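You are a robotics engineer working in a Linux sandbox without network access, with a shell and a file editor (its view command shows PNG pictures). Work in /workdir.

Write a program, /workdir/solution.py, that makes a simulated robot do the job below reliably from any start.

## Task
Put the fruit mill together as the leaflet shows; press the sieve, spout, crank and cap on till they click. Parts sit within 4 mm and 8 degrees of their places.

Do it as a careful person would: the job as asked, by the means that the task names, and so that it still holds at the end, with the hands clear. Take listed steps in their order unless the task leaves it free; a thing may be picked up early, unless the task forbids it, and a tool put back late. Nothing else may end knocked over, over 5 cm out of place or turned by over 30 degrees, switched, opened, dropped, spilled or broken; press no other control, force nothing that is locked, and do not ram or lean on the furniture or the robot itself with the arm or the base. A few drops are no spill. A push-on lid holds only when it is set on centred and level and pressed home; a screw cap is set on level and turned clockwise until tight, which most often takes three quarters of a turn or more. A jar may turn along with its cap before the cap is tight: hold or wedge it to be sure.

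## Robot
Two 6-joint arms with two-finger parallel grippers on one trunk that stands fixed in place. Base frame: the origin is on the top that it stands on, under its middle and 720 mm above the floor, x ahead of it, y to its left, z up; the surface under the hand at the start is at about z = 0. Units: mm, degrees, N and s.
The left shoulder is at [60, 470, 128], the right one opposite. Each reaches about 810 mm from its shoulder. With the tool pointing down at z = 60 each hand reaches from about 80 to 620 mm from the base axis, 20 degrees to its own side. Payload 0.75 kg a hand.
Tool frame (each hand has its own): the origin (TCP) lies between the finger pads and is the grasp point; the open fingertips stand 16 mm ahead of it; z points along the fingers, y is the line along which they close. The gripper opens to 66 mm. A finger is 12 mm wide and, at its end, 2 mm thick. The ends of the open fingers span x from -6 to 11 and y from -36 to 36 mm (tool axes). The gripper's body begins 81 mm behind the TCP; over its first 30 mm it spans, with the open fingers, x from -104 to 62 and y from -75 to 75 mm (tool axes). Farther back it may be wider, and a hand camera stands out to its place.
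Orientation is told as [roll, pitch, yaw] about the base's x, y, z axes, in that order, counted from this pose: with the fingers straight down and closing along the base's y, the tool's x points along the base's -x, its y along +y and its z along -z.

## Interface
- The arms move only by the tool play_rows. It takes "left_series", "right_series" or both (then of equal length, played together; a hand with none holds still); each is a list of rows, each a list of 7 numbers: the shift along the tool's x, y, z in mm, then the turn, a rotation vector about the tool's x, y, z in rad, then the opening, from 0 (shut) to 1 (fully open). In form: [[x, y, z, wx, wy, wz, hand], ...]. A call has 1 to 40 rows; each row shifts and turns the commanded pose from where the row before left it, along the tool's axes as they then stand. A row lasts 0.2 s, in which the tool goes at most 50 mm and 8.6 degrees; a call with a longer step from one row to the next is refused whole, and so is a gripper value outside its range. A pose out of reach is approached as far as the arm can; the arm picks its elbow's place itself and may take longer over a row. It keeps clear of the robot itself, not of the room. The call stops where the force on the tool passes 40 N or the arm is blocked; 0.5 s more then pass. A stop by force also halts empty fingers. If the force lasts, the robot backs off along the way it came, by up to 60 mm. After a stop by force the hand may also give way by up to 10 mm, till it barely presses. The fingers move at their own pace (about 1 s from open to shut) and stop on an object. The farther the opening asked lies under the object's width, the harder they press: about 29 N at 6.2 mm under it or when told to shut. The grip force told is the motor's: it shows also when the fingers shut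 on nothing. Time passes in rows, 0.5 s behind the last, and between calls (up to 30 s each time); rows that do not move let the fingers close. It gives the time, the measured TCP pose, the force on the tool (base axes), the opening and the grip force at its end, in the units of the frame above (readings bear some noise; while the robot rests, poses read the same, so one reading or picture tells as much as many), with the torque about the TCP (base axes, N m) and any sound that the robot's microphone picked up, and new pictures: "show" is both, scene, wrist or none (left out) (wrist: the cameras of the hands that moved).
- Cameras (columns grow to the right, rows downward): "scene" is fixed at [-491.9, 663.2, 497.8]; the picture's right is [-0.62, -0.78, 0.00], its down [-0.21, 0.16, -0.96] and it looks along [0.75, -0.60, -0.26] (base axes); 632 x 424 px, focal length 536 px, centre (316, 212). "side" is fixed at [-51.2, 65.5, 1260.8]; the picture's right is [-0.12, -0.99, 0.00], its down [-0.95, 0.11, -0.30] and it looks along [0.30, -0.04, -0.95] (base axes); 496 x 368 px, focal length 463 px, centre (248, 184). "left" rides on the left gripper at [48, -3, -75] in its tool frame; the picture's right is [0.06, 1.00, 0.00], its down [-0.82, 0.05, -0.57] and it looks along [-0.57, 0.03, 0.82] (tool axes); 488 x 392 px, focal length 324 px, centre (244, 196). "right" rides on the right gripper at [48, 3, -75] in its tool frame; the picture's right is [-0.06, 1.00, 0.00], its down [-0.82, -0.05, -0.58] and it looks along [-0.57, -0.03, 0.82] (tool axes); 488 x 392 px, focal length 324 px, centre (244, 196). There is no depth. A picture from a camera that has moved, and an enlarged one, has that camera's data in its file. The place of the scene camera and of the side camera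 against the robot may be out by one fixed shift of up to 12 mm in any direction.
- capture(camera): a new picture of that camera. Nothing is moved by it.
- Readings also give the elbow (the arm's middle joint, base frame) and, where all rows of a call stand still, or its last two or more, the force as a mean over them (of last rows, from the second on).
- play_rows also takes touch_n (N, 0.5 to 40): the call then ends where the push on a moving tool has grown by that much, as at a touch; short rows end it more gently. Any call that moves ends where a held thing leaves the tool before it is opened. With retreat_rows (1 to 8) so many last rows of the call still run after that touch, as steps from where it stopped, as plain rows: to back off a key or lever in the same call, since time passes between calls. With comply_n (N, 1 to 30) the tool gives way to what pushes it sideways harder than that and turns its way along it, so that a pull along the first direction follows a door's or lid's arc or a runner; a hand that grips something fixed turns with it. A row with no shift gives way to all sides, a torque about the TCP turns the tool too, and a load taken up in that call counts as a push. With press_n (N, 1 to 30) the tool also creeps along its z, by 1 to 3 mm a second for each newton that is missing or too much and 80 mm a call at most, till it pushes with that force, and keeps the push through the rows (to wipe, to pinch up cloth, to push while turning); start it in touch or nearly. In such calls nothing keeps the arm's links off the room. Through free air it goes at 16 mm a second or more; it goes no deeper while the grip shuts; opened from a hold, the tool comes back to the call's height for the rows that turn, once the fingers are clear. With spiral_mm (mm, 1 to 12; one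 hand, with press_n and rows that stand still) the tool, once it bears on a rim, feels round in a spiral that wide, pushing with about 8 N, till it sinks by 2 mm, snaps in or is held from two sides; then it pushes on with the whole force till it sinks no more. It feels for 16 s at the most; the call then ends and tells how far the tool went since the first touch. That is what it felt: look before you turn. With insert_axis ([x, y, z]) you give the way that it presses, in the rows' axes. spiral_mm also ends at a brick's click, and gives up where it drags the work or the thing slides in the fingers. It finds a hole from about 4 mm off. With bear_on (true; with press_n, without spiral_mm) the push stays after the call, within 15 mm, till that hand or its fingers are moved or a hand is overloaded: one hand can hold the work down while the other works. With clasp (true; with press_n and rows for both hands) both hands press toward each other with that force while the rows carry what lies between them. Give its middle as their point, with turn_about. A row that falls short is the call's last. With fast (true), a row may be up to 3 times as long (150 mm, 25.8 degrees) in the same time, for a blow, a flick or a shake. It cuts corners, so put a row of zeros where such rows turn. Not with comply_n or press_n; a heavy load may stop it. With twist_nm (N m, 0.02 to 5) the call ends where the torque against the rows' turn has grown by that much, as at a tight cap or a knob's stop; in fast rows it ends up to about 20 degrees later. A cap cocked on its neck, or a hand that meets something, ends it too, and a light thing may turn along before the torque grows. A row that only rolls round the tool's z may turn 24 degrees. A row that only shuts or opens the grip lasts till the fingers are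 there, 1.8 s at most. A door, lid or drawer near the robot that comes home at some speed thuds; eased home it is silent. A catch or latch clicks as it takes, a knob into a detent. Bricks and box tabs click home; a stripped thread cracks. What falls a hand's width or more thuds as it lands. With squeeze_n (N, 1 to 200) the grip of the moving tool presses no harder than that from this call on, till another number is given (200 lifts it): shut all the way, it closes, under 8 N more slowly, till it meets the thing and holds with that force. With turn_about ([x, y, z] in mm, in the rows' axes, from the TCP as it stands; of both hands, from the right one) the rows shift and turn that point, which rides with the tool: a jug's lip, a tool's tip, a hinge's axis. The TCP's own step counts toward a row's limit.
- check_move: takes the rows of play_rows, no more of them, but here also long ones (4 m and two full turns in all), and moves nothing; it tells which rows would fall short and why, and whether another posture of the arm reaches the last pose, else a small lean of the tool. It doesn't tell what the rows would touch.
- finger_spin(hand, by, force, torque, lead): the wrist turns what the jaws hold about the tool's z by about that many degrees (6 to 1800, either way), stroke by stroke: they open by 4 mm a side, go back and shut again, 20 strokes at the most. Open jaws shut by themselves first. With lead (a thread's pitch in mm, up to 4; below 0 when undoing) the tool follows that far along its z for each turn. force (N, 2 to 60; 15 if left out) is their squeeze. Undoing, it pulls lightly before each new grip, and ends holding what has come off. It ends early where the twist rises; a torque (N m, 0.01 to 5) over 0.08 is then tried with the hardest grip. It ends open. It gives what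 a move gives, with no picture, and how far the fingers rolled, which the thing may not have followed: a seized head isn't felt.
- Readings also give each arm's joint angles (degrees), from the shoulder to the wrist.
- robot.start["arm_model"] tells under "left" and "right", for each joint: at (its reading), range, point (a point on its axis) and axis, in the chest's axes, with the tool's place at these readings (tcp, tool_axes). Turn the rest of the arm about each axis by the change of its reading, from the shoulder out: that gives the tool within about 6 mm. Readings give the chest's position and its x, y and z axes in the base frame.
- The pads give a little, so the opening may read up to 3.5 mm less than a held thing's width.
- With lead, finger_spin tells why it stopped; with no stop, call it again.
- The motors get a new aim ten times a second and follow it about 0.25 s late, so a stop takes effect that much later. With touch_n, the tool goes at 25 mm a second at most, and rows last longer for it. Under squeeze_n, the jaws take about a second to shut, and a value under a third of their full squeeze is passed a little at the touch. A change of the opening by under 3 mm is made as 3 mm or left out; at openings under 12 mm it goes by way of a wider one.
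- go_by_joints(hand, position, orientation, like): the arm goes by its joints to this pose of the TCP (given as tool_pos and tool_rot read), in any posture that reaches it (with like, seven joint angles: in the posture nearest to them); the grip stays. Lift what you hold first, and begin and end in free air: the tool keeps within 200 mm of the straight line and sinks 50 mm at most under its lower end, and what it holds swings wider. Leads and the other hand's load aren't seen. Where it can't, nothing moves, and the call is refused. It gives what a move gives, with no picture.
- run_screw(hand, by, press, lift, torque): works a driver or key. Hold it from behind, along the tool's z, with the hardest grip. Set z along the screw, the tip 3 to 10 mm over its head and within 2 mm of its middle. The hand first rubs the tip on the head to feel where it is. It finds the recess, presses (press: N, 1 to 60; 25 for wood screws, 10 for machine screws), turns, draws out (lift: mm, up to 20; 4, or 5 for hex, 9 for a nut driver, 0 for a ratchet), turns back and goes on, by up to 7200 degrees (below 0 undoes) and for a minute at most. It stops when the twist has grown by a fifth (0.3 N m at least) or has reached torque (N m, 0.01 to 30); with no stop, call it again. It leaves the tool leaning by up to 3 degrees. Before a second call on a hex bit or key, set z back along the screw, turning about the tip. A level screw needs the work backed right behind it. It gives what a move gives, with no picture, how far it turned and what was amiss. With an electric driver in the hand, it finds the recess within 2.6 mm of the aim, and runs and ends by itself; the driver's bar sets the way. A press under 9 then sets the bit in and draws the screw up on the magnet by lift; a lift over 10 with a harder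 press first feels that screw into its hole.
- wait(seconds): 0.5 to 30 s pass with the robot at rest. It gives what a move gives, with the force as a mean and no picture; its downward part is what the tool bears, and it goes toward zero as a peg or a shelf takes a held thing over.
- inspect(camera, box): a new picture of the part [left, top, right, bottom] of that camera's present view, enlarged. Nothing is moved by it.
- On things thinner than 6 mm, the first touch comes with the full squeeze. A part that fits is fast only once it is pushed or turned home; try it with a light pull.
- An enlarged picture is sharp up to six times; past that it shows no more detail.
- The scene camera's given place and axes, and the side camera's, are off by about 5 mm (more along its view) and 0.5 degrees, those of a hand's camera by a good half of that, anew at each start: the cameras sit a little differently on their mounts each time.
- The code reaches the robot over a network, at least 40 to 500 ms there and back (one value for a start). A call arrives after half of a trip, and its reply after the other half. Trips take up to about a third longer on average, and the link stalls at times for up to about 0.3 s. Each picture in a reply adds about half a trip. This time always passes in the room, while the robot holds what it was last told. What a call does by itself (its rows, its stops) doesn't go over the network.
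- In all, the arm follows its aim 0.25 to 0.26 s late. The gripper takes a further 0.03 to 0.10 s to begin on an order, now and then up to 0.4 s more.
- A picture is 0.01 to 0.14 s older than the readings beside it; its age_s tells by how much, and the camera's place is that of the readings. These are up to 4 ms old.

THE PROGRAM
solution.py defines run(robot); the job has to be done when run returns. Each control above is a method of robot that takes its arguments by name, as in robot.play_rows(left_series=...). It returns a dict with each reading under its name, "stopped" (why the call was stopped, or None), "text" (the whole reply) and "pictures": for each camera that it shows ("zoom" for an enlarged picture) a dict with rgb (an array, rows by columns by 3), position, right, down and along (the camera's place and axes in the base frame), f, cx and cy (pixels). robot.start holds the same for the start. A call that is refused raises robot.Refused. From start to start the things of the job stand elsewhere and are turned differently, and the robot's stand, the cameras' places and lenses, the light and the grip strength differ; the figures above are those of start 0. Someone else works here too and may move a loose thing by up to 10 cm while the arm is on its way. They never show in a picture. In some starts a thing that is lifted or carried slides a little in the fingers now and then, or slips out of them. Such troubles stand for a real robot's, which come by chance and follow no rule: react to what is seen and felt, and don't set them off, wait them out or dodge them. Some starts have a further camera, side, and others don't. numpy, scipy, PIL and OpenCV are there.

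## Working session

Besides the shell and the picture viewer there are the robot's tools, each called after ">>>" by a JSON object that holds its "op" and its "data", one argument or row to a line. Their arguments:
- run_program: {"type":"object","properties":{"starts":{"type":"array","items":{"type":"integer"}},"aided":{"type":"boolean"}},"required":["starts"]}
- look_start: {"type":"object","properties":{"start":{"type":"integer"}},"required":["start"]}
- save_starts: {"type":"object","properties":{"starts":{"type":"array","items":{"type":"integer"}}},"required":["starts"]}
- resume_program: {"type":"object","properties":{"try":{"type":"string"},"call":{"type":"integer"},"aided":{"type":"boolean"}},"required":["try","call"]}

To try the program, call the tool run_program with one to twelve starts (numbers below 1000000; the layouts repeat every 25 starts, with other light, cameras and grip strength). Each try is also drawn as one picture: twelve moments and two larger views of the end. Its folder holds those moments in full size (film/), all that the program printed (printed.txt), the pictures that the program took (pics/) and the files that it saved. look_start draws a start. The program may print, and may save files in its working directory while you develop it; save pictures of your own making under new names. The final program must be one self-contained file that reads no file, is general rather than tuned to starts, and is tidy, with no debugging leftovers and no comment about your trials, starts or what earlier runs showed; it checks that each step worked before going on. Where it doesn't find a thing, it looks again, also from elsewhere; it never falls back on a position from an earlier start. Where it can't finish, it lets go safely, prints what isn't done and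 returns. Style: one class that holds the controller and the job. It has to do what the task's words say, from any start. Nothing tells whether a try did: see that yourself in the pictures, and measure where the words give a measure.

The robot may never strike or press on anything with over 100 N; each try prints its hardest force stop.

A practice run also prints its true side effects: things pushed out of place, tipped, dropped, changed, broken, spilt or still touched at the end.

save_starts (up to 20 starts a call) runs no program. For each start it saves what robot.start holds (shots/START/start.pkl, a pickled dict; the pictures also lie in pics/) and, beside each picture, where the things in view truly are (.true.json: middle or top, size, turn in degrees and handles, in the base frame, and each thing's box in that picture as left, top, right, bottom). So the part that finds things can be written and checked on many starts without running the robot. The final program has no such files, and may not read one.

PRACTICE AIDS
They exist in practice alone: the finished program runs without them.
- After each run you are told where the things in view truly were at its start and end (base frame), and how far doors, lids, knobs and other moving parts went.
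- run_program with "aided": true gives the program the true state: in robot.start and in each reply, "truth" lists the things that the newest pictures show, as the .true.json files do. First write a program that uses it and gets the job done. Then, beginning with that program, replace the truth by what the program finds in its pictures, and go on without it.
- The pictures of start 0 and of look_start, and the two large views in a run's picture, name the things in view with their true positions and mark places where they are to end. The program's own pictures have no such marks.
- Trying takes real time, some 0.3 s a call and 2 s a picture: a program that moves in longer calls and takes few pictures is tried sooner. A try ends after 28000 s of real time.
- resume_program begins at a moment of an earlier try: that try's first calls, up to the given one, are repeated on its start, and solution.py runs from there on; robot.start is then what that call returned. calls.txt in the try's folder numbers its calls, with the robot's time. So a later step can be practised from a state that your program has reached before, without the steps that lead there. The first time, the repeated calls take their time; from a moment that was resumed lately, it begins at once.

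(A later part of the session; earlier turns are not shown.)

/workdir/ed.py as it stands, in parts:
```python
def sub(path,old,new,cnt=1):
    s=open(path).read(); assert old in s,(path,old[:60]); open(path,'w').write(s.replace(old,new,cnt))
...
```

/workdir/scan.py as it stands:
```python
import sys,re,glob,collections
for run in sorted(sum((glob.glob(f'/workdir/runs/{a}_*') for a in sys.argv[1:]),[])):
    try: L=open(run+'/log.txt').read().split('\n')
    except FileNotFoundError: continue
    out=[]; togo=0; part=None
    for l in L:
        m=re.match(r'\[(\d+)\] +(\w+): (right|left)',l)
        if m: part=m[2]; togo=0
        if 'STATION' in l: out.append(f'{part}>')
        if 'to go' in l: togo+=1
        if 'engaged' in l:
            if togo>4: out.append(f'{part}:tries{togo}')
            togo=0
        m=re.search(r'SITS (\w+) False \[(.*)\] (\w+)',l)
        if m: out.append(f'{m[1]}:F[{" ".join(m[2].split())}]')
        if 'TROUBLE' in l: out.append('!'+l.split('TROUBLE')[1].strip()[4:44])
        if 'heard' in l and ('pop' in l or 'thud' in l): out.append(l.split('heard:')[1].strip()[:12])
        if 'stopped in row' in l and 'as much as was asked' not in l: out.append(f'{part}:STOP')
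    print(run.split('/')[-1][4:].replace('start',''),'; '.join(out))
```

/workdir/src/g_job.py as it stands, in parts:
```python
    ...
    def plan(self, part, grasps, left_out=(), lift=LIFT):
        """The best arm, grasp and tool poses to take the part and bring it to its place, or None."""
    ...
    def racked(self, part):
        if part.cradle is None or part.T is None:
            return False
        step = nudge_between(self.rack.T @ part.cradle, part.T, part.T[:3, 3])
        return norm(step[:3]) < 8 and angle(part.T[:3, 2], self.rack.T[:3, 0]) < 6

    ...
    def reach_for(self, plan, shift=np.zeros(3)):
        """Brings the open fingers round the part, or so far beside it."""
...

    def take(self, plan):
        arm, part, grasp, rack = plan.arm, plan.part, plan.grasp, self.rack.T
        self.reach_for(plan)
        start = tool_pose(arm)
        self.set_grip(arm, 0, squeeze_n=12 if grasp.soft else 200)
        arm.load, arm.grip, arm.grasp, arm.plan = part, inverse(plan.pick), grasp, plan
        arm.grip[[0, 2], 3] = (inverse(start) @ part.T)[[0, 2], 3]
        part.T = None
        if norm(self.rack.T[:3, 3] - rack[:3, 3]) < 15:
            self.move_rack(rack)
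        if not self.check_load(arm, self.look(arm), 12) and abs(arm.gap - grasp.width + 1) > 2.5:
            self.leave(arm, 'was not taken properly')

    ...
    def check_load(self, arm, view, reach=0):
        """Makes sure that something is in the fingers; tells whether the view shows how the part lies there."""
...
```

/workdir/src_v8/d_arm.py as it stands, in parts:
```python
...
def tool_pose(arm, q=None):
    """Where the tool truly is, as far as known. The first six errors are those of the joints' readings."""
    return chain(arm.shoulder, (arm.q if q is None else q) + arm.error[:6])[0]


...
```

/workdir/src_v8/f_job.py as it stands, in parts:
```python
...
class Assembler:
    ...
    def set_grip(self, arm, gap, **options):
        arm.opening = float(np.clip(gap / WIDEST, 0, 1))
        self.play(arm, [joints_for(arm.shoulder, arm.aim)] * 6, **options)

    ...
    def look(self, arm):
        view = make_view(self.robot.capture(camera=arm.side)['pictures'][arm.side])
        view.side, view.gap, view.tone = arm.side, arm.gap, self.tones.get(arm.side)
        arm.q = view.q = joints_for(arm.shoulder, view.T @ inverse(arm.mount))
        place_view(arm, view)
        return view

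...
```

```bash
cd /workdir && python3 - <<'E'
from ed import *
sub(G,'''    def take(self, plan):
        arm, part, grasp, rack = plan.arm, plan.part, plan.grasp, self.rack.T
        self.reach_for(plan)
        start = tool_pose(arm)
        self.set_grip(arm, 0, squeeze_n=12 if grasp.soft else 200)
''','''    def take(self, plan):
        """Shuts the fingers on a part. A soft one that does not give in its cradle is wedged, and is taken anew."""
        arm, part, grasp, rack = plan.arm, plan.part, plan.grasp, self.rack.T
        self.reach_for(plan)
        start = tool_pose(arm)
        self.set_grip(arm, 0, squeeze_n=12 if grasp.soft else 200)
        wedged = grasp.soft and self.racked(part) and arm.gap > 0.57 * grasp.width and part.setbacks < 2
''')
sub(G,"if not self.check_load(arm, self.look(arm), 12) and abs(arm.gap - grasp.width + 1) > 2.5:","if wedged or not self.check_load(arm, self.look(arm), 12) and abs(arm.gap - grasp.width + 1) > 2.5:")
E
grep -n "soft" src/c_things.py src/e_plans.py; python3 build.py x14.py
```

```text
src/e_plans.py:12:    return Bag(T=pose(point - R @ contact, R), contact=contact, width=width, cost=cost, short=short, soft=False, room=9)
src/e_plans.py:28:def soft_grasps(grasps):
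src/e_plans.py:30:    return [Bag(**{**vars(g), 'soft': True, 'T': shifted(g.T, 3 * g.T[:3, 0] * np.sign(g.T[2, 0]))}) for g in grasps]
src/e_plans.py:67:    across = soft_grasps(round_grasps(-1, 0, 3, 55.6, slants, [4]) + round_grasps(-1, 0, 5.4, 55.6, (50, 60), [4], 5))
src/e_plans.py:253:    A soft part is best taken with the fingers side by side, lest it bulge askew and wedge in its cradle."""
src/e_plans.py:261:    cost += 10 * grasp.soft * (lopsided > 0.22)
```

>>> {"op": "run_program", "data": {
  "starts": [285,265,264,266,267,268]
}}

```text
start 285: the program ran to its end; ended at 1152 s after 519 calls; force stops 0; side effects: none; picture: runs/071_start285/film.png
truly, at the start (base frame, mm): pulp bowl middle [206.0, -398.0, 24.0], turned 50.0 degrees; peel cup middle [196.0, -149.0, 26.0], turned 138.0 degrees; auger middle [226.0, 42.0, 40.0], turned -94.0 degrees; mill seal middle [393.0, 122.0, 40.0], turned -11.0 degrees; brass collar middle [380.0, 67.0, 40.0], turned -122.0 degrees; hopper middle [395.0, -381.0, 34.0], turned -55.0 degrees; pusher middle [430.0, -236.0, 49.0], turned -6.0 degrees; cone sieve middle [304.0, 95.0, 40.0], turned 91.0 degrees; peel spout middle [308.0, -6.0, 40.0], turned 90.0 degrees; crank middle [435.0, -5.0, 41.0], turned 2.0 degrees; crank cap middle [460.0, 80.0, 40.0], turned 96.0 degrees; press handle middle [415.0, 362.0, 17.0], turned -90.0 degrees; drain disc middle [330.0, 372.0, 13.0], turned -90.0 degrees; spindle middle [335.0, 257.0, 65.0], turned -90.0 degrees; cross beam middle [490.0, 322.0, 31.0], turned -90.0 degrees; leaflet middle [633.0, 552.0, 133.0], turned -90.0 degrees
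truly, at the end (base frame, mm): pulp bowl middle [354.0, -216.0, 32.0], turned -133.0 degrees; peel cup middle [355.0, -291.0, 34.0], turned -172.0 degrees; auger middle [355.0, -156.0, 104.0], turned -180.0 degrees; mill seal middle [355.0, -167.0, 104.0], turned 1.0 degrees; brass collar middle [355.0, -94.0, 104.0], turned -180.0 degrees; hopper middle [355.0, -137.0, 168.0], turned 100.0 degrees; pusher middle [355.0, -137.0, 186.0], turned -26.0 degrees; cone sieve middle [355.0, -214.0, 105.0], turned 180.0 degrees; peel spout middle [355.0, -264.0, 105.0], turned 12.0 degrees; crank middle [355.0, -56.0, 72.0], turned -9.0 degrees; crank cap middle [355.0, -63.0, 104.0], turned -178.0 degrees; washer middle [245.0, 382.0, 19.0], turned -90.0 degrees; spindle middle [335.0, 257.0, 65.0], turned -90.0 degrees; drain disc middle [330.0, 372.0, 13.0], turned -90.0 degrees; press handle middle [415.0, 362.0, 17.0], turned -90.0 degrees; hopper holder middle [425.0, -455.0, 11.0], turned -90.0 degrees
[220] the right arm was stopped: stopped in row 11 (right hand): the held th
[222] the sieve is not in the fingers
The mill is put together.
calls 519 real 657

start 265: the program ran to its end; ended at 1372 s after 507 calls; force stops 1, the hardest at 40 N; side effects: none; picture: runs/071_start265/film.png
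truly, at the start (base frame, mm): pulp bowl middle [113.0, -228.0, 24.0], turned -69.0 degrees; peel cup middle [168.0, -103.0, 26.0], turned -48.0 degrees; auger middle [236.0, 101.0, 40.0], turned -96.0 degrees; mill seal middle [406.0, 176.0, 40.0], turned -13.0 degrees; brass collar middle [391.0, 121.0, 40.0], turned -124.0 degrees; hopper middle [305.0, -310.0, 45.0], turned 135.0 degrees; pusher middle [487.0, -203.0, 16.0], turned 100.0 degrees; cone sieve middle [316.0, 151.0, 40.0], turned 89.0 degrees; peel spout middle [317.0, 50.0, 40.0], turned 88.0 degrees; crank middle [444.0, 47.0, 41.0], turned 0.0 degrees; crank cap middle [471.0, 131.0, 40.0], turned 94.0 degrees; spindle middle [335.0, 257.0, 65.0], turned -90.0 degrees; drying rack middle [364.0, 100.0, 17.0], turned -90.0 degrees; wing nut middle [250.0, 254.0, 19.0], turned -90.0 degrees; wing nut middle [415.0, 254.0, 19.0], turned -90.0 degrees; washer middle [245.0, 317.0, 19.0], turned -90.0 degrees
truly, at the end (base frame, mm): pulp bowl middle [355.0, -216.0, 32.0], turned -48.0 degrees; peel cup middle [353.0, -299.0, 38.0], turned -150.0 degrees; auger middle [355.0, -155.0, 104.0], turned 180.0 degrees; mill seal middle [355.0, -170.0, 104.0], turned -171.0 degrees; brass collar middle [355.0, -93.0, 104.0], turned 180.0 degrees; hopper middle [269.0, -482.0, 37.0], turned 77.0 degrees; pusher middle [487.0, -203.0, 16.0], turned 100.0 degrees; cone sieve middle [351.0, -275.0, 84.0], turned 2.0 degrees; peel spout middle [348.0, -324.0, 75.0], turned 1.0 degrees; crank middle [355.0, -56.0, 72.0], turned -19.0 degrees; crank cap middle [471.0, 130.0, 40.0], turned -90.0 degrees; washer middle [245.0, 382.0, 19.0], turned -90.0 degrees; spindle middle [335.0, 257.0, 65.0], turned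 -90.0 degrees; drain disc middle [330.0, 372.0, 13.0], turned -90.0 degrees; hopper holder middle [425.0, -455.0, 11.0], turned -90.0 degrees; press handle middle [415.0, 362.0, 17.0], turned -90.0 degrees
[327] the crank is not where it was seen
[360] the right arm was stopped: stopped in row 8 (right hand): the held thi
[360] the sieve cannot be taken where it lies
[425] the sieve is nowhere to be seen
[476] the sieve is nowhere to be seen
[505] the sieve cannot be taken where it lies
Not done: sieve, crank, cap, hopper, pusher
calls 507 real 891

start 264: the program ran to its end; ended at 1115 s after 520 calls; force stops 0; side effects: none; picture: runs/071_start264/film.png
truly, at the start (base frame, mm): pulp bowl middle [414.0, -315.0, 24.0], turned 94.0 degrees; peel cup middle [213.0, -438.0, 26.0], turned 21.0 degrees; auger middle [136.0, -5.0, 40.0], turned -72.0 degrees; mill seal middle [261.0, 131.0, 40.0], turned 11.0 degrees; brass collar middle [270.0, 75.0, 40.0], turned -100.0 degrees; hopper middle [219.0, -347.0, 31.0], turned -62.0 degrees; pusher middle [543.0, -403.0, 49.0], turned 23.0 degrees; cone sieve middle [189.0, 73.0, 40.0], turned 112.0 degrees; peel spout middle [230.0, -19.0, 40.0], turned 112.0 degrees; crank middle [348.0, 29.0, 41.0], turned 24.0 degrees; crank cap middle [339.0, 117.0, 40.0], turned 118.0 degrees; leaflet middle [584.0, 552.0, 133.0], turned -90.0 degrees; press handle middle [365.0, 362.0, 17.0], turned -90.0 degrees; cross beam middle [440.0, 322.0, 31.0], turned -90.0 degrees; drain disc middle [280.0, 372.0, 13.0], turned -90.0 degrees; hopper holder middle [375.0, -455.0, 11.0], turned -90.0 degrees
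truly, at the end (base frame, mm): pulp bowl middle [307.0, -216.0, 32.0], turned 153.0 degrees; peel cup middle [306.0, -292.0, 34.0], turned 100.0 degrees; auger middle [305.0, -156.0, 104.0], turned -180.0 degrees; mill seal middle [305.0, -167.0, 104.0], turned -179.0 degrees; brass collar middle [305.0, -94.0, 104.0], turned -180.0 degrees; hopper middle [305.0, -135.0, 168.0], turned -166.0 degrees; pusher middle [306.0, -135.0, 186.0], turned 14.0 degrees; cone sieve middle [305.0, -214.0, 105.0], turned 0.0 degrees; peel spout middle [305.0, -264.0, 105.0], turned 13.0 degrees; crank middle [305.0, -56.0, 72.0], turned -147.0 degrees; crank cap middle [305.0, -63.0, 104.0], turned -15.0 degrees; spindle middle [285.0, 257.0, 65.0], turned -90.0 degrees; drain disc middle [280.0, 372.0, 13.0], turned -90.0 degrees; press handle middle [365.0, 362.0, 17.0], turned -90.0 degrees; hopper holder middle [375.0, -455.0, 11.0], turned -90.0 degrees; washer middle [195.0, 382.0, 19.0], turned -90.0 degrees
The mill is put together.
calls 520 real 661

start 266: the program ran to its end; ended at 1309 s after 543 calls; force stops 0; side effects: none; picture: runs/071_start266/film.png
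truly, at the start (base frame, mm): pulp bowl middle [226.0, -429.0, 24.0], turned -86.0 degrees; peel cup middle [201.0, -155.0, 26.0], turned 80.0 degrees; auger middle [143.0, 42.0, 40.0], turned -96.0 degrees; mill seal middle [313.0, 115.0, 40.0], turned -13.0 degrees; brass collar middle [298.0, 60.0, 40.0], turned -125.0 degrees; hopper middle [404.0, -344.0, 45.0], turned 170.0 degrees; pusher middle [124.0, -306.0, 49.0], turned -179.0 degrees; cone sieve middle [223.0, 91.0, 40.0], turned 88.0 degrees; peel spout middle [222.0, -10.0, 40.0], turned 88.0 degrees; crank middle [350.0, -15.0, 41.0], turned -1.0 degrees; crank cap middle [378.0, 69.0, 40.0], turned 93.0 degrees; washer middle [245.0, 332.0, 19.0], turned -90.0 degrees; drain disc middle [330.0, 322.0, 13.0], turned -90.0 degrees; spindle middle [335.0, 207.0, 65.0], turned -90.0 degrees; press handle middle [415.0, 312.0, 17.0], turned -90.0 degrees; press basket middle [295.0, 687.0, 38.0], turned -90.0 degrees
truly, at the end (base frame, mm): pulp bowl middle [356.0, -266.0, 32.0], turned 65.0 degrees; peel cup middle [357.0, -343.0, 34.0], turned 4.0 degrees; auger middle [355.0, -205.0, 104.0], turned -180.0 degrees; mill seal middle [355.0, -217.0, 104.0], turned 180.0 degrees; brass collar middle [355.0, -144.0, 104.0], turned -180.0 degrees; hopper middle [356.0, -185.0, 168.0], turned 109.0 degrees; pusher middle [355.0, -186.0, 186.0], turned 42.0 degrees; cone sieve middle [355.0, -264.0, 105.0], turned 0.0 degrees; peel spout middle [355.0, -314.0, 105.0], turned 7.0 degrees; crank middle [357.0, -106.0, 72.0], turned -178.0 degrees; crank cap middle [355.0, -113.0, 104.0], turned 0.0 degrees; washer middle [245.0, 332.0, 19.0], turned -90.0 degrees; drain disc middle [330.0, 322.0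, 13.0], turned -90.0 degrees; hopper holder middle [425.0, -505.0, 11.0], turned -90.0 degrees; spindle middle [335.0, 207.0, 65.0], turned -90.0 degrees; press handle middle [415.0, 312.0, 17.0], turned -90.0 degrees
[93] the cup is not where it was seen
The mill is put together.
calls 543 real 745

start 267: the program ran to its end; ended at 1029 s after 443 calls; force stops 0; side effects: none; picture: runs/071_start267/film.png
truly, at the start (base frame, mm): pulp bowl middle [130.0, -162.0, 24.0], turned -88.0 degrees; peel cup middle [429.0, -174.0, 26.0], turned -80.0 degrees; auger middle [131.0, 75.0, 40.0], turned -94.0 degrees; mill seal middle [299.0, 155.0, 40.0], turned -11.0 degrees; brass collar middle [286.0, 100.0, 40.0], turned -122.0 degrees; hopper middle [139.0, -325.0, 37.0], turned 135.0 degrees; pusher middle [430.0, -365.0, 49.0], turned -12.0 degrees; cone sieve middle [210.0, 128.0, 40.0], turned 90.0 degrees; peel spout middle [213.0, 27.0, 40.0], turned 90.0 degrees; crank middle [341.0, 27.0, 41.0], turned 2.0 degrees; crank cap middle [365.0, 112.0, 40.0], turned 96.0 degrees; drying rack middle [259.0, 79.0, 17.0], turned -88.0 degrees; spindle middle [285.0, 257.0, 65.0], turned -90.0 degrees; wing nut middle [200.0, 254.0, 19.0], turned -90.0 degrees; wing nut middle [365.0, 254.0, 19.0], turned -90.0 degrees; leaflet middle [584.0, -160.0, 133.0], turned -90.0 degrees
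truly, at the end (base frame, mm): pulp bowl middle [306.0, -215.0, 32.0], turned 103.0 degrees; peel cup middle [304.0, -293.0, 34.0], turned 90.0 degrees; auger middle [305.0, -156.0, 104.0], turned 180.0 degrees; mill seal middle [305.0, -167.0, 104.0], turned -89.0 degrees; brass collar middle [305.0, -94.0, 104.0], turned 180.0 degrees; hopper middle [305.0, -137.0, 168.0], turned 55.0 degrees; pusher middle [306.0, -138.0, 186.0], turned -62.0 degrees; cone sieve middle [305.0, -214.0, 105.0], turned 0.0 degrees; peel spout middle [305.0, -264.0, 105.0], turned 176.0 degrees; crank middle [305.0, -56.0, 72.0], turned -3.0 degrees; crank cap middle [305.0, -63.0, 104.0], turned -180.0 degrees; spindle middle [285.0, 257.0, 65.0], turned -90.0 degrees; drain disc middle [280.0, 372.0, 13.0], turned -90.0 degrees; hopper holder middle [375.0, -455.0, 11.0], turned -90.0 degrees; washer middle [195.0, 382.0, 19.0], turned -90.0 degrees; parts board middle [317.0, 322.0, 20.0], turned -90.0 degrees
The mill is put together.
calls 443 real 589

start 268: the program ran to its end; ended at 998 s after 463 calls; force stops 0; side effects: none; picture: runs/071_start268/film.png
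truly, at the start (base frame, mm): pulp bowl middle [152.0, -276.0, 24.0], turned -126.0 degrees; peel cup middle [270.0, -323.0, 26.0], turned 46.0 degrees; auger middle [180.0, -59.0, 40.0], turned -94.0 degrees; mill seal middle [348.0, 21.0, 40.0], turned -11.0 degrees; brass collar middle [334.0, -35.0, 40.0], turned -122.0 degrees; hopper middle [230.0, -578.0, 37.0], turned 61.0 degrees; pusher middle [346.0, -449.0, 57.0], turned 131.0 degrees; cone sieve middle [258.0, -6.0, 40.0], turned 90.0 degrees; peel spout middle [262.0, -107.0, 40.0], turned 90.0 degrees; crank middle [389.0, -107.0, 41.0], turned 2.0 degrees; crank cap middle [414.0, -22.0, 40.0], turned 95.0 degrees; press basket middle [295.0, 587.0, 38.0], turned -90.0 degrees; hopper holder middle [425.0, -605.0, 11.0], turned -90.0 degrees; leaflet middle [589.0, -305.0, 133.0], turned -88.0 degrees; juice beaker middle [250.0, 677.0, 21.0], turned -90.0 degrees; juice pan middle [441.0, 602.0, 12.0], turned -90.0 degrees
truly, at the end (base frame, mm): pulp bowl middle [356.0, -367.0, 32.0], turned 68.0 degrees; peel cup middle [356.0, -444.0, 34.0], turned 6.0 degrees; auger middle [355.0, -305.0, 104.0], turned -180.0 degrees; mill seal middle [355.0, -317.0, 104.0], turned 0.0 degrees; brass collar middle [355.0, -244.0, 104.0], turned -180.0 degrees; hopper middle [356.0, -286.0, 168.0], turned 45.0 degrees; pusher middle [357.0, -286.0, 186.0], turned 11.0 degrees; cone sieve middle [355.0, -364.0, 105.0], turned 176.0 degrees; peel spout middle [355.0, -414.0, 105.0], turned 9.0 degrees; crank middle [353.0, -206.0, 72.0], turned -2.0 degrees; crank cap middle [355.0, -213.0, 104.0], turned -7.0 degrees; hopper holder middle [425.0, -605.0, 11.0], turned -90.0 degrees; washer middle [245.0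, 232.0, 19.0], turned -90.0 degrees; drain disc middle [330.0, 222.0, 13.0], turned -90.0 degrees; leaflet middle [589.0, -305.0, 133.0], turned -88.0 degrees; leaflet middle [634.0, 402.0, 133.0], turned -90.0 degrees
The mill is put together.
calls 463 real 583
```

```bash
cd /workdir && python3 scan.py 071; grep -v "tint\|approach" runs/071_start265/log.txt | awk -F'[][]' '$2>=165 && $2<=375' | cut -c1-260
```

```text
264 spout:tries12; hopper>; pusher:F[3.1 3.8 0.4]; pusher:F[3.2 3.2 0.3]
265 hopper>; pop; !crank is not where it was seen; sieve:F[0. 0. 0.]; sieve:STOP; sieve:STOP; !right arm was stopped: stopped in row 8 ; sieve:STOP; sieve:F[-13. 2.2 2.]; !sieve cannot be taken where it lies; !sieve is nowhere to be seen; !sieve is nowhere to be seen; sieve:F[61.7 19.6 11.3]; !sieve cannot be taken where it lies
266 hopper>; !cup is not where it was seen; spout:tries20; pusher:F[2.5 3.2 0.1]; pusher:F[3.1 3.3 0.2]
267 bowl:F[2.1 2.7 4.]; spout:tries5
268 pusher>
285 hopper>; seal:F[4.1 0.8 0.4]; sieve:STOP; !right arm was stopped: stopped in row 11; sieve:STOP; !sieve is not in the fingers; crank:tries5; crank:F[0.7 2.8 8.5]; cap:tries6
[166]   grip 0 -> 25.2 9.9
[169] PUT seal final
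[171]   match mill 0.29 283 [ 0.5 -2.2  1.3] [-0.  -0.  -0.2]
[171]   to go 103.4
[174]   match seal 0.48 187 [ 0.  -1.1 -3.4] [-0.5 -0.  -0.2]
[174]   match mill 0.43 306 [ 0.5 -2.4  1.3] [-0.1 -0.2 -0.3]
[174]   to go 26.4
[179]   match seal 0.61 157 [-0.  -0.3  0.1] [ 0.3  0.  -0. ]
[179]   match mill 0.49 316 [ 0.3 -2.7  1.3] [-0.1 -0.2 -0.4]
[179]   to go 9.4
[179] engaged 17.1 at [ 9.4 -0.   0. ] rot [ 0.2  0.5 -0. ] aim [-2.2  6.   2.6] F [ 5. -7. -0.] gap 53.6
[180] seated at [3.1 0.1 0.1] rot [ 0.2 -0.7 -0.2] aim [-7.4  3.5  4.2] F [ 12. -11.   2.] gap 53.4
[181]   grip 62.6 -> 62.5 0.1
[183]   grip 66.0 -> 66.0 0.0
[184]   match mill 0.46 486 [ 0.3 -1.9  1.1] [-0.2 -0.2 -0.3]
[184]   match seal 0.6 153 [-0.5  1.3 -1.4] [ 0.8  0.1 -0.2]
[184] SITS seal True [2.5 1.  0.6] False
[184] checkpoint seal
[184] sieve: right cost 7.2 g1.2 w39.8 d8.0 pick z[ 0.1  0.6 -0.8] x[ 0.1 -0.8 -0.6] put z[ 0.   0.6 -0.8] x[-0.  -0.8 -0.6]
[185]   grip 57.8 -> 58.0 0.0
[187]   match loaded 0.39 387 [ 0.9 -1.   0.7] [ 0.4 -0.6 -0.9]
[187]   match sieve 0.5 263 [-0.1 -0.9  0.3] [-0.5  0.  -0.2]
[191]   match loaded 0.51 319 [0.  0.4 0.1] [ 0.1 -0.   0.1]
[191]   match sieve 0.48 238 [-0.  -0.1  0. ] [-0.1  0.  -0. ]
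[193]   grip 0 -> 40.0 32.3
[194]   match sieve 0.44 193 [ 0.3 -0.5 -0.9] [-0.1  0.   0.2]
[196]   match sieve 0.23 201 [-0.   2.5 -0.5] [1.1 0.  0.1]
[196] PUT sieve final
[198]   match sieve 0.25 197 [-0.1 -0.  -0.4] [ 0.1  0.  -0.6]
[198]   match mill 0.3 157 [0.5 0.  0.9] [-0.1  0.1 -0.1]
[198]   to go 100.2
[200]   match sieve 0.25 196 [ 0.   0.2 -0. ] [ 0.4 -0.   0.2]
[200]   match mill 0.31 111 [ 0.6 -0.7  1.3] [-0.  -0.1 -0.1]
[200]   to go 18.6
[203]   match sieve 0.38 189 [-0.  -1.5 -0.1] [ 0.   0.  -0.3]
[203]   match mill 0.3 108 [ 0.7 -1.7  1.6] [-0.1 -0.1 -0.1]
[203]   to go 5.3
[203] engaged 10.8 at [5.3 0.  0. ] rot [ 0.3  0.  -0.1] aim [-3.9  5.7  3.2] F [ 4. -6. -1.] gap 38.7
[213] REPLY None heard: snap
[214] press 5 3 5 3 9 13 16 18 21 25! -2 side [-7.59 -4.2 ] drag 7
[214] after at [ 1.8  1.6 -1.4] rot [-0.1 -0.   0. ] aim [-2.2  3.   7.3] F [-2. -1. -2.] gap 38.6
[214] seated at [ 1.4  0.7 -0.6] rot [-0.1 -0.1  0.3] aim [-2.2  3.   7.3] F [-2. -1. -2.] gap 38.6
[215]   grip 46.8 -> 46.5 0.0
[217]   grip 66.0 -> 65.7 0.0
[218]   match mill 0.43 319 [ 0.6 -0.9  0.9] [-0.2 -0.2 -0.2]
[218]   match sieve 0.51 233 [-1.2  1.4  0.7] [-0.3 -0.  -0.5]
[218] SITS sieve True [1.3 0.6 0.6] True
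[218] checkpoint sieve
[218] spout: right cost 3.0 g0.0 w31.2 d6.0 pick z[ 0.   0.5 -0.9] x[-0.  -0.9 -0.5] put z[ 0.   0.5 -0.9] x[-0.  -0.9 -0.5]
[219]   grip 49.2 -> 49.7 0.1
[221]   match loaded 0.45 403 [-0.  -0.7  1. ] [ 0.2 -0.1  0. ]
[221]   match spout 0.57 161 [-0.  -0.9  0.8] [-0.7  0.1  0.1]
[223]   match loaded 0.5 351 [-0.2  0.1 -0.2] [ 0. -0.  0.]
[223]   match spout 0.57 161 [-0.  -0.2  0.2] [-0.1 -0.   0. ]
[225]   grip 0 -> 30.0 33.3
[226]   match spout 0.58 152 [-0.  -0.9 -1. ] [ 0.1 -0.  -0.1]
[228]   match spout 0.61 152 [ 0.   0.1 -0. ] [-0. -0. -0.]
[228] PUT spout final
[230]   match spout 0.63 150 [-0.  -0.2 -1.8] [2.1 0.  0.2]
[230]   match mill 0.39 291 [ 0.1 -2.2  1.4] [ 0.2  0.  -0.2]
[230]   match sieve 0.53 265 [-0.4  0.2 -0.1] [-0.2 -0.  -0.4]
[230]   to go 36.1
[232]   match spout 0.61 149 [ 0.   0.1 -0.1] [-0.1 -0.  -0. ]
[232]   match mill 0.36 359 [ 0.2 -2.8  1.6] [ 0.2  0.  -0.1]
[232]   match sieve 0.58 241 [-0.4  0.3 -0.2] [-0.3  0.  -0.4]
[232]   to go 20.0
[238]   match spout 0.61 149 [ 0.  -0.2  0.3] [ 0.2 -0.  -0.1]
[238]   match mill 0.34 349 [ 0.3 -2.6  1.4] [ 0.3 -0.  -0.1]
[238]   match sieve 0.55 215 [-0.4  0.3  0. ] [-0.2  0.  -0.3]
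[238]   to go 6.5
[238] engaged 12.4 at [6.5 0.  0. ] rot [ 0.   0.3 -0. ] aim [-3.9  6.1  1.7] F [ 4. -5. -1.] gap 29.9
[247] REPLY None heard: snap
[248] press 3 2 3 7 10 12 15 18 23! -1 side [-6.49 -1.3 ] drag 6
[248] after at [ 1.7  1.7 -1. ] rot [ 0.  -0.1 -0.2] aim [-2.6  3.4  5.7] F [-1. -2. -2.] gap 29.9
[248] seated at [1.4 0.9 0. ] rot [ 0.  -0.3 -0.1] aim [-2.6  3.4  5.7] F [-1. -2. -2.] gap 29.9
[249]   grip 38.2 -> 38.0 0.0
[251]   grip 66.0 -> 65.9 0.0
[252]   match mill 0.44 460 [-0.1 -1.1  1.2] [-0.1 -0.1 -0.2]
[252]   match spout 0.57 161 [-1.   0.3  1.9] [-0.7  5.2 -0.1]
[252] SITS spout True [3.  2.5 0.9] True
[252] checkpoint spout
[252] collar: left cost 7.4 g1.8 w23.4 d1.5 pick z[-0.  -0.5 -0.9] x[ 0.   0.9 -0.5] put z[-0.  -0.5 -0.9] x[ 0.   0.9 -0.5]
[253]   grip 41.4 -> 41.0 0.0
[256]   match loaded 0.41 568 [-5.5  1.9  0.3] [ 0.1 -0.1  0.3]
[256]   match collar 0.46 113 [0.1 0.8 0.6] [0.3 0.  0.1]
[258]   match loaded 0.41 482 [-0.2 -0.  -0.1] [-0.   0.   0.1]
[258]   match collar 0.49 113 [0.  0.4 0.4] [ 0.  -0.   0.3]
[266]   grip 0 -> 22.1 32.8
[267]   match collar 0.44 95 [-0.   1.3 -0. ] [-0.1 -0.   0.2]
[269]   match collar 0.46 96 [ 0.  -0.2 -0.1] [-0.  -0.   0.3]
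[269] PUT collar final
[271]   match collar 0.53 95 [-0.1 -0.3 -0.2] [-0.2  0.  -0.2]
[271]   match mill 0.43 505 [-0.9  0.3  0.6] [-0. -0.  0.]
[271]   match auger 0.35 58 [-0.1  0.1 -0.1] [-0.  -0.  -0.1]
[271]   to go 62.7
[274]   match collar 0.5 93 [-0.  -0.3 -0.2] [ 0.2  0.  -0.1]
[274]   match mill 0.38 528 [-0.3 -0.4 -0.1] [0.1 0.  0.1]
[274]   match auger 0.0 0 [0. 0. 0.] [0. 0. 0.]
[274]   to go 48.4
[278]   match collar 0.56 85 [0.  0.2 0.1] [-0.5 -0.  -0. ]
[278]   match mill 0.39 503 [-0.5  1.   0.6] [-0.5 -0.1  0.1]
[278]   match auger 0.26 26 [ 0.3  0.2 -0.3] [ 0.  -0.   0.2]
[278]   to go 31.0
[278] engaged 38.5 at [-31.  -0.  -0.] rot [-0.2 -0.7 -0.1] aim [ 2.1 -0.9  9. ] F [-13.  -8.  -3.] gap 22.1
[279] seated at [-1.  -0.2  0.3] rot [-0.4  0.1 -0.1] aim [3.  0.7 9.3] F [-18. -12.  -2.] gap 22.1
[280]   grip 30.4 -> 30.2 0.0
[282]   grip 66.0 -> 66.0 0.0
[283]   match mill 0.45 585 [-0.1  0.9  0.9] [-0.1 -0.1 -0. ]
[283]   match collar 0.48 90 [ 0.7  0.6 -1.2] [ 0.4 -0.  -0.1]
[283] SITS collar True [0.5 1.7 0.3] False
[283] checkpoint collar
[283] crank: right cost 14.6 g0.0 w6 d5.0 pick z[ 0.5 -0.  -0.9] x[0.9 0.  0.5] put z[ 0.5 -0.  -0.9] x[ 0.9 -0.   0.5]
[284]   grip 24.0 -> 24.3 0.0
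[287]   match loaded 0.46 228 [-1.2  0.1 -0.7] [-0.4 -0.   0.3]
[287]   match crank 0.49 133 [-0.   0.2  0.4] [ 1.3 -2.3 -0.1]
[293]   match loaded 0.46 209 [ 0.1 -0.   0.4] [-0.1 -0.2  0. ]
[293]   match crank 0.48 155 [-0.2  0.1  0.3] [ 1.  -0.4  0.3]
[297]   grip 0 -> 4.8 33.3
[298]   match crank 0.47 122 [ 1.8  0.2 -0.3] [ 0.3 -1.7 -0. ]
[300]   match crank 0.53 122 [ 0.  -0.1  0.9] [0.5 2.3 0.1]
[300] PUT crank final
[302]   match crank 0.42 105 [-0.1 -0.   0.2] [-0.1  0.9 -0. ]
[302]   match mill 0.46 152 [ 0.3 -2.2 -0. ] [-0.2 -0.1 -0.1]
[302]   match auger 0.39 37 [ 0.1  0.6 -0.1] [ 0.  -0.  -0.2]
[302]   to go 51.4
[305]   match crank 0.39 105 [-0.  0.  0.] [ 0.  -0.1 -0. ]
[305]   match mill 0.55 125 [ 0.  -2.1 -0.5] [-0.3 -0.2 -0.1]
[305]   match auger 0.4 32 [0.  0.4 0. ] [-0.  -0.  -0.1]
[305]   to go 34.5
[309]   match crank 0.4 106 [-0.1 -0.1  0.2] [-0.2 -0.4  0.1]
[309]   match mill 0.53 145 [-0.  -2.4 -0.4] [-0.2 -0.1 -0.2]
[309]   match auger 0.0 0 [0. 0. 0.] [0. 0. 0.]
[309]   to go 19.9
[309] engaged 26.3 at [-19.9  -0.    0. ] rot [ 0.3 -0.6  0.7] aim [-1.5  4.6 21.5] F [-12.   4.  -2.] gap 4.8
[322] REPLY None heard: snap
[323] REPLY None heard: pop
[323] press 11 6 8 11 11 15 15 11 15 19 23 20 23! -2POP side [ 8.49 -7.1 ] drag 14
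[323] after at [-0.4  1.6  1.3] rot [-0.1 -0.6  1. ] aim [-3.   3.5 16.2] F [ 2. -0. -6.] gap 4.9
[323] seated at [-0.1  0.3  1.3] rot [-0.5 -0.4  0.9] aim [-3.   3.5 16.2] F [ 2. -0. -6.] gap 4.9
[324]   grip 13.0 -> 12.9 0.0
[326]   grip 66.0 -> 66.0 0.1
[327]   match mill 0.56 382 [-0.  -2.1 -0.1] [-0.3 -0.1 -0.2]
[327]   match crank 0.18 158 [3.8 0.3 1.7] [-0.1 -1.8  1.2]
[327] TROUBLE the crank is not where it was seen 
[327] checkpoint trouble327
[327] FIND AGAIN crank [357.25 -56.    73.39]
[329]   match mill 0.5 532 [ 0.9 -0.4  1.1] [-0.2 -0.1  0.1]
[331]   match mill 0.46 390 [-0.  -1.2  1.3] [-0.1 -0.  -0.2]
[333]   match mill 0.46 700 [ 1.1 -1.7  0.7] [-0.2 -0.3 -0.3]
[333]   match rack 0.23 1104 [10.5 -1.3 -1. ] [ 0.3 -0.2  0.1]
[333]   match rack 0.23 700 [-3.6  8.6 -2.8] [-0.5 -1.9 -1. ]
[333]   match crank 0.13 550 [-4.4  1.6 -0.9] [-2.2 -2.8  2.5]
[333]   match crank 0.14 450 [-1.6 11.7 -3. ] [ -0.6  -0.2 -11.1]
[333]   match crank 0.11 513 [  2.3 -12.6   3. ] [0.4 0.7 5.2]
[333]   match crank 0.17 266 [-4.2 13.4  0.4] [ 0. -0.  3.]
[333]   match crank 0.13 507 [-4.1 -3.2 -0.7] [-0.7  0.1  6.1]
[333]   match crank 0.09 401 [ 1.1 -7.5 -2.2] [  0.2   0.4 -10.8]
[333]   match crank 0.07 740 [ 2.8 -0.5  0.4] [ 0.4 -0.4 -1.3]
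[333]   match crank 0.15 667 [-2.9  9.4 -2.8] [ 1.1 -1.   2.2]
[333]   match crank 0.15 369 [5.3 3.3 4.3] [-0.   0.5  0.2]
[333]   match crank 0.15 685 [14.6  9.9 -5.9] [2.8 1.1 1.8]
[333]   match crank 0.18 560 [-4.5 -2.6  6.7] [-0.8  0.1  3.8]
[333]   match crank 0.12 734 [-6.9  9.6 -2.6] [ 0.7 -0.3 -1.7]
[333]   match crank 0.11 292 [-2.1 -8.  -1. ] [-0.1  0.3 -1.4]
[333]   match crank 0.07 470 [ 3.8  1.8 -4.1] [-0.4 -0.3  1. ]
[333]   match crank 0.06 396 [ 1.   1.2 -1.1] [ 0.1 -0.1  4.2]
[333]   match crank 0.08 641 [ 0.6 -2.6 -3.1] [-0.4 -0.2 -6.5]
[333]   match crank 0.32 260 [6.6 5.  6.8] [ 6.9 -2.6 -3.5]
[333]   match crank 0.32 260 [ 0.   0.9 -0.5] [-0.2 -0.1 -0.1]
[333]   match crank 0.14 743 [ 2.2  0.4 -2.4] [-16.7 -11.4   2.8]
[333]   match crank 0.14 742 [-0.1  0.1 -0.4] [-0.3 -0.6 -0.1]
[333]   match crank 0.22 289 [-2.4  1.4 22.3] [-10.9  -9.7  -3.9]
[333]   match crank 0.28 296 [-0.2 15.9 -3.6] [ 4.1 -0.7  0.6]
[333]   match crank 0.2 285 [-1.4 10.4 15.5] [-5.7 -4.6  5.5]
[333]   match crank 0.25 276 [  0.8  -5.5 -10.9] [-4.2 -9.2 13. ]
[333]   match crank 0.14 407 [ 2.5 -1.2  7.4] [ 1.4 -6.2 -3.5]
[333]   match crank 0.15 403 [-1.7 -1.6  2.2] [-1.1 -5.8  1.3]
[333]   match crank 0.17 245 [ 7.1 -0.7  2.8] [3.7 4.3 0.9]
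[333]   match crank 0.36 232 [ 4.   1.2 13.1] [  4.4  10.2 -11.8]
[333] FOUND crank [328.  44. 159.] [ 1.    0.05 -0.  ]
[333] SITS sieve False [0. 0. 0.] False
[333] sieve: right cost 3.1 g0.0 w39.8 d8.0 pick z[ 0.   0.5 -0.9] x[-0.  -0.9 -0.5] put z[ 0.   0.5 -0.9] x[-0.  -0.9 -0.5]
[334]   grip 57.8 -> 58.0 0.1
[337]   match sieve 0.27 214 [0.2 4.4 0. ] [ 2.  -2.  -0.2]
[339]   match sieve 0.26 174 [-0.1  0.1 -1.5] [0.2 0.5 0.1]
[343]   grip 0 -> 52.8 33.3
[344]   match sieve 0.16 128 [ 0.3 -1.1 -1.6] [-1.  -0.   0.4]
[344]   match sieve 0.16 128 [ 0.3 -1.1 -1.6] [-1.  -0.   0.4]
[344]   match sieve 0.21 179 [0.5 3.4 2. ] [ 2.4 -0.1 -0. ]
[344]   match sieve 0.27 153 [ 0.5 -2.  -3.9] [-3.4  0.1 -1.1]
[344]   match sieve 0.21 95 [-0.2  0.5 -0. ] [-0.9 -0.7 -1.8]
[344]   match sieve 0.16 159 [-0.9 -0.7 -3.4] [-6.1  0.1 -0.3]
[344]   match sieve 0.08 110 [ 0.1 -1.1 -3.7] [-1.3 -0.2 -0.3]
[344]   match sieve 0.11 156 [-0.1 -2.5  0.3] [-3.   0.1 -0.3]
[344]   match sieve 0.07 217 [0.2 1.8 4.5] [2.6 0.8 0.7]
[344]   match sieve 0.11 141 [-0.3  1.9 -0.3] [ 0.8 -1.2  0.6]
[345]   match sieve 0.27 154 [ 0.1 -0.2  0.2] [-0.1 -0.1  0.1]
[345]   match mill 0.3 294 [ 0.8 -2.1  1.5] [ 0.4 -0.1 -0. ]
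[345]   to go -5.0
[358] REPLY stopped in row 3 (right hand): the force on the tool passed its limit at 40 N (the readings are from after the stop); the commanded pose is now the measured one stopped in row 3 (right hand): the force on the tool passed its limit at 40 N (the read
[358] press 5 3 5 4 5 9 20 24 24 25 30 33 3 side [-10.19  -0.1 ] drag 8
[358] after at [-15.1   1.6   0.7] rot [-0.9  0.2 -2. ] aim [0. 0. 0.] F [ 3. -2. -1.] gap 52.6
[358] seated at [-15.1   1.6   0.7] rot [-0.9  0.2 -2. ] aim [0. 0. 0.] F [ 3. -2. -1.] gap 52.6
[359]   grip 46.8 -> 52.6 33.2
[360] REPLY stopped in row 8 (right hand): the held thing left the tool; the commanded pose is now the measured one stopped in row 8 (right hand): the held thing left the tool; the commanded pose is now the measured one
[360] TROUBLE the right arm was stopped: stopped in row 8 (right hand): the held thing left the tool; the commanded pose is now the measured one 
[360] checkpoint trouble360
[360] SITS sieve False [-13.    2.2   2. ] False
[360] TROUBLE the sieve cannot be taken where it lies 
[360] checkpoint trouble360
[360] FIND AGAIN sieve [ 358.12 -198.03  106.91]
[361]   grip 66.0 -> 66.0 0.0
[361] RESTATE [-0.3 -0.6 -0.3  0.9 -0.4 -1.2] True
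[362]   restated [ 0.  -0.6 -0.3 -0.   0.   0.1]
[364]   match mill 0.45 700 [ 0.4 -0.5  0.5] [ 0.1 -0.2 -0.2]
[366]   match mill 0.44 679 [-0.4 -0.4  0.5] [-0.   0.  -0.2]
[368]   match mill 0.47 700 [ 0.  -1.4  1.4] [-0.  -0.1 -0.2]
[368]   match rack 0.16 787 [-11.4  -4.7   1.3] [-0.1 -0.7 -0.2]
[368]   match rack 0.48 591 [ 6.4 -0.3 -1.9] [ 0.4 -0.   0.4]
[368]   match sieve 0.19 597 [-0.3  6.7 -0.8] [-0.4  0.  -2.2]
[368]   match sieve 0.16 660 [3.5 2.8 0.7] [ 1.  -0.  -0.2]
[368]   match sieve 0.12 681 [-5.1  2.6  0. ] [-0.2 -0.   0.6]
[368]   match sieve 0.13 690 [ 3.6 -2.5  0.5] [5.4 0.  0.7]
[368]   match sieve 0.13 693 [3.5 4.4 1.2] [5.4 0.  0.8]
[368]   match sieve 0.12 792 [-1.4 -2.8  0.4] [ 4.3 -0.  -0.9]
[368]   match sieve 0.13 789 [-2.1  2.2 -3. ] [ 1.2 -0.  -1.1]
[368]   match sieve 0.16 732 [ 1.8 -5.3 -2.5] [-5.1  0.  -0.8]
[368]   match sieve 0.16 737 [-0.1  1.5 -4.4] [-5.1 -0.  -0.6]
[368]   match sieve 0.16 651 [ 4.1 -4.1 -5.1] [-0.8 -0.  -3.4]
[368]   match sieve 0.16 650 [ 4.3  2.6 -6.1] [-1.2  0.  -3.6]
[368]   match sieve 0.1 760 [ 2.7  1.3 -1.8] [5.5 0.  0.3]
[368]   match sieve 0.1 693 [ 3.4 -1.2  1.3] [ 1.7 -0.   0.8]
[368]   match sieve 0.1 683 [ 3.7  0.6 -3. ] [ 0.4  0.  -1.9]
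[368]   match sieve 0.13 637 [ 4.9  0.5 -3. ] [-0.8 -0.   0.5]
[368]   match sieve 0.13 479 [-2.5 -8.  -3.9] [ 2.   0.2 -0.3]
[368]   match sieve 0.11 456 [  6.  -12.9   4.5] [-2.8 -2.9 -0.1]
[368]   match sieve 0.24 530 [  0.9 -11.4   2.9] [-2.3  0.4 -0.1]
[368]   match sieve 0.12 727 [ 1.  -3.9 -2.4] [ 0.  -2.4  0.6]
[368]   match sieve 0.09 439 [ 11.7 -15.2  -2.8] [-0.  -0.1  4.4]
[368]   match sieve 0.2 405 [ 0.4 -2.3 -0. ] [-0.   0.5  0.5]
[368]   match sieve 0.11 602 [-2.  -3.1  0.2] [-1.1  1.7 -0.1]
[368]   match sieve 0.1 401 [ -0.8 -12.9   2.3] [-0.8  0.5  0. ]
[368]   match sieve 0.12 650 [-11.8  -2.1  -0.5] [-1.7 -1.1 -0. ]
[368]   match sieve 0.11 584 [0.6 6.7 2.5] [2.9 3.1 1.4]
[368]   match sieve 0.11 570 [-0.3  0.2  0.2] [0.4 0.6 0.3]
[368]   match sieve 0.17 386 [-7.2 -1.9 -6.6] [ 2.1 -0.1  0.1]
[368]   match sieve 0.18 357 [-2.3 12.5  0.4] [-1.4 -0.  -0.4]
[368]   match sieve 0.06 954 [10.4  8.2  4.8] [ 1.9 -5.5 -0.2]
[368]   match sieve 0.07 939 [11.5 -2.8 -3.8] [-0.4 -2.1 -1.1]
[368]   match sieve 0.15 643 [-5.2  0.9 -3.2] [-1.3 -0.3  1.3]
[368]   match sieve 0.18 644 [-3.7  3.3 -3.5] [-6.6 -1.4 -0.1]
[368]   match sieve 0.14 508 [-1.6 -4.3  3.4] [-0.2  1.8  0.1]
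[368]   match sieve 0.11 487 [ 0.6 -5.4 -2.3] [ 1.4  7.4 -2.5]
[368]   match sieve 0.05 142 [-0.4  0.7 -0.4] [3.3 0.7 0.3]
[368]   match sieve 0.06 165 [ 4.5  1.2 -2.2] [2.7 1.5 0.4]
[370]   match mill 0.46 681 [ 0.3 -0.8  0.8] [ 0.1 -0.2 -0.2]
[372]   match mill 0.47 643 [-0.2 -0.5  0.8] [-0.  -0.  -0.2]
[374]   match mill 0.47 664 [-0.1 -1.6  1.1] [-0.  -0.1 -0.3]
[374]   match sieve 0.17 585 [ 2.2  7.3 -5. ] [6.9 0.  3.2]
[374]   match sieve 0.13 634 [-1.  -0.1 -0.2] [-0.2  0.  -2.5]
[374]   match sieve 0.13 675 [-5.7  2.9  1.9] [ 1.5 -0.   2.1]
[374]   match sieve 0.15 642 [ 0.3 -4.   1.6] [ 1.  -0.  -0.2]
[374]   match sieve 0.15 642 [0.3 3.  1.6] [ 1.1 -0.  -0.2]
[374]   match sieve 0.12 603 [ 3.7 -0.3 -3.1] [-0.2 -0.  -1.5]
[374]   match sieve 0.13 631 [-2.4 -3.  -1.4] [-1.7 -0.  -3.4]
[374]   match sieve 0.15 610 [ 0.7 -5.7 -0.9] [-6.3  0.   0.4]
[374]   match sieve 0.15 686 [ 0.2  1.7 -0.6] [-4.3  0.   0.8]
[374]   match sieve 0.16 568 [ 3.9 -4.1 -3.7] [-1.2  0.  -3.7]
[374]   match sieve 0.12 654 [-1.2  3.5 -4.6] [-2.1 -0.  -0.8]
[374]   match sieve 0.11 535 [ 4.1 -2.2 -0.6] [-1.3  0.  -0.7]
[374]   match sieve 0.11 589 [ 2.3  0.3 -2.1] [-1.3 -0.  -0.2]
[374]   match sieve 0.12 399 [ 3.  -0.2 -1.8] [-3.5  0.   0. ]
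[374]   match sieve 0.13 447 [ 3.3  3.3 -2.3] [-0.7  0.   1. ]
[374]   match sieve 0.08 450 [ 7.7 -5.4  0.4] [-0.6  0.1  0.1]
[374]   match sieve 0.12 403 [ 2.  -0.5 -0.8] [ 0.9 -0.7 -0. ]
[374]   match sieve 0.1 468 [-2.   3.4  0.8] [-0.3 -0.1  0.1]
[374]   match sieve 0.08 571 [-8.   6.6  1.5] [0.1 0.5 0.8]
[374]   match sieve 0.19 362 [ 2.2 -2.2  0.8] [-0.  -2.4 -0.2]
[374]   match sieve 0.21 293 [10.4 -1.2 -1.3] [0.2 0.  2.6]
[374]   match sieve 0.1 547 [ 0.3  0.7 -0.6] [-0.3 -1.3  0.1]
[374]   match sieve 0.07 627 [7.  0.4 0.9] [-0.2  0.4  0.1]
[374]   match sieve 0.11 340 [-5.8 -1.4 -3. ] [-1.   0.9  0.2]
[374]   match sieve 0.11 819 [ 6.  -3.5  2.7] [-2.   1.8  4.3]
[374]   match sieve 0.12 819 [-0.   0.1  0.2] [-0.5  1.9  2.6]
[374]   match sieve 0.14 603 [-11.8   2.4  -7.6] [0.4 4.1 2.8]
[374]   match sieve 0.15 580 [ 0.5  1.6 -4.5] [ 1.  -0.7  4.6]
[374]   match sieve 0.13 752 [ 0.5  0.7 -0.9] [ 0.6 -0.4 -0.2]
[374]   match sieve 0.13 745 [-0.1  0.  -0.1] [ 0.1 -0.1 -0.2]
[374]   match sieve 0.1 425 [ 6.6  3.4 -1.9] [-2.8 -0.9  0. ]
[374]   match sieve 0.11 432 [1.  0.4 5.5] [1.3 6.2 3.8]
[374]   match sieve 0.1 701 [-8.1  4.6  2.7] [0.9 1.4 0.2]
[374]   match sieve 0.1 719 [ 1.  -0.2 -0.2] [-0.4 -1.7  0.3]
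[374]   match sieve 0.09 784 [ 4.5  1.3 -7.2] [-3.9 -2.2  0.2]
[374]   match sieve 0.1 753 [-1.4 -2.4 -0. ] [-2.1 -3.7 -3.6]
```

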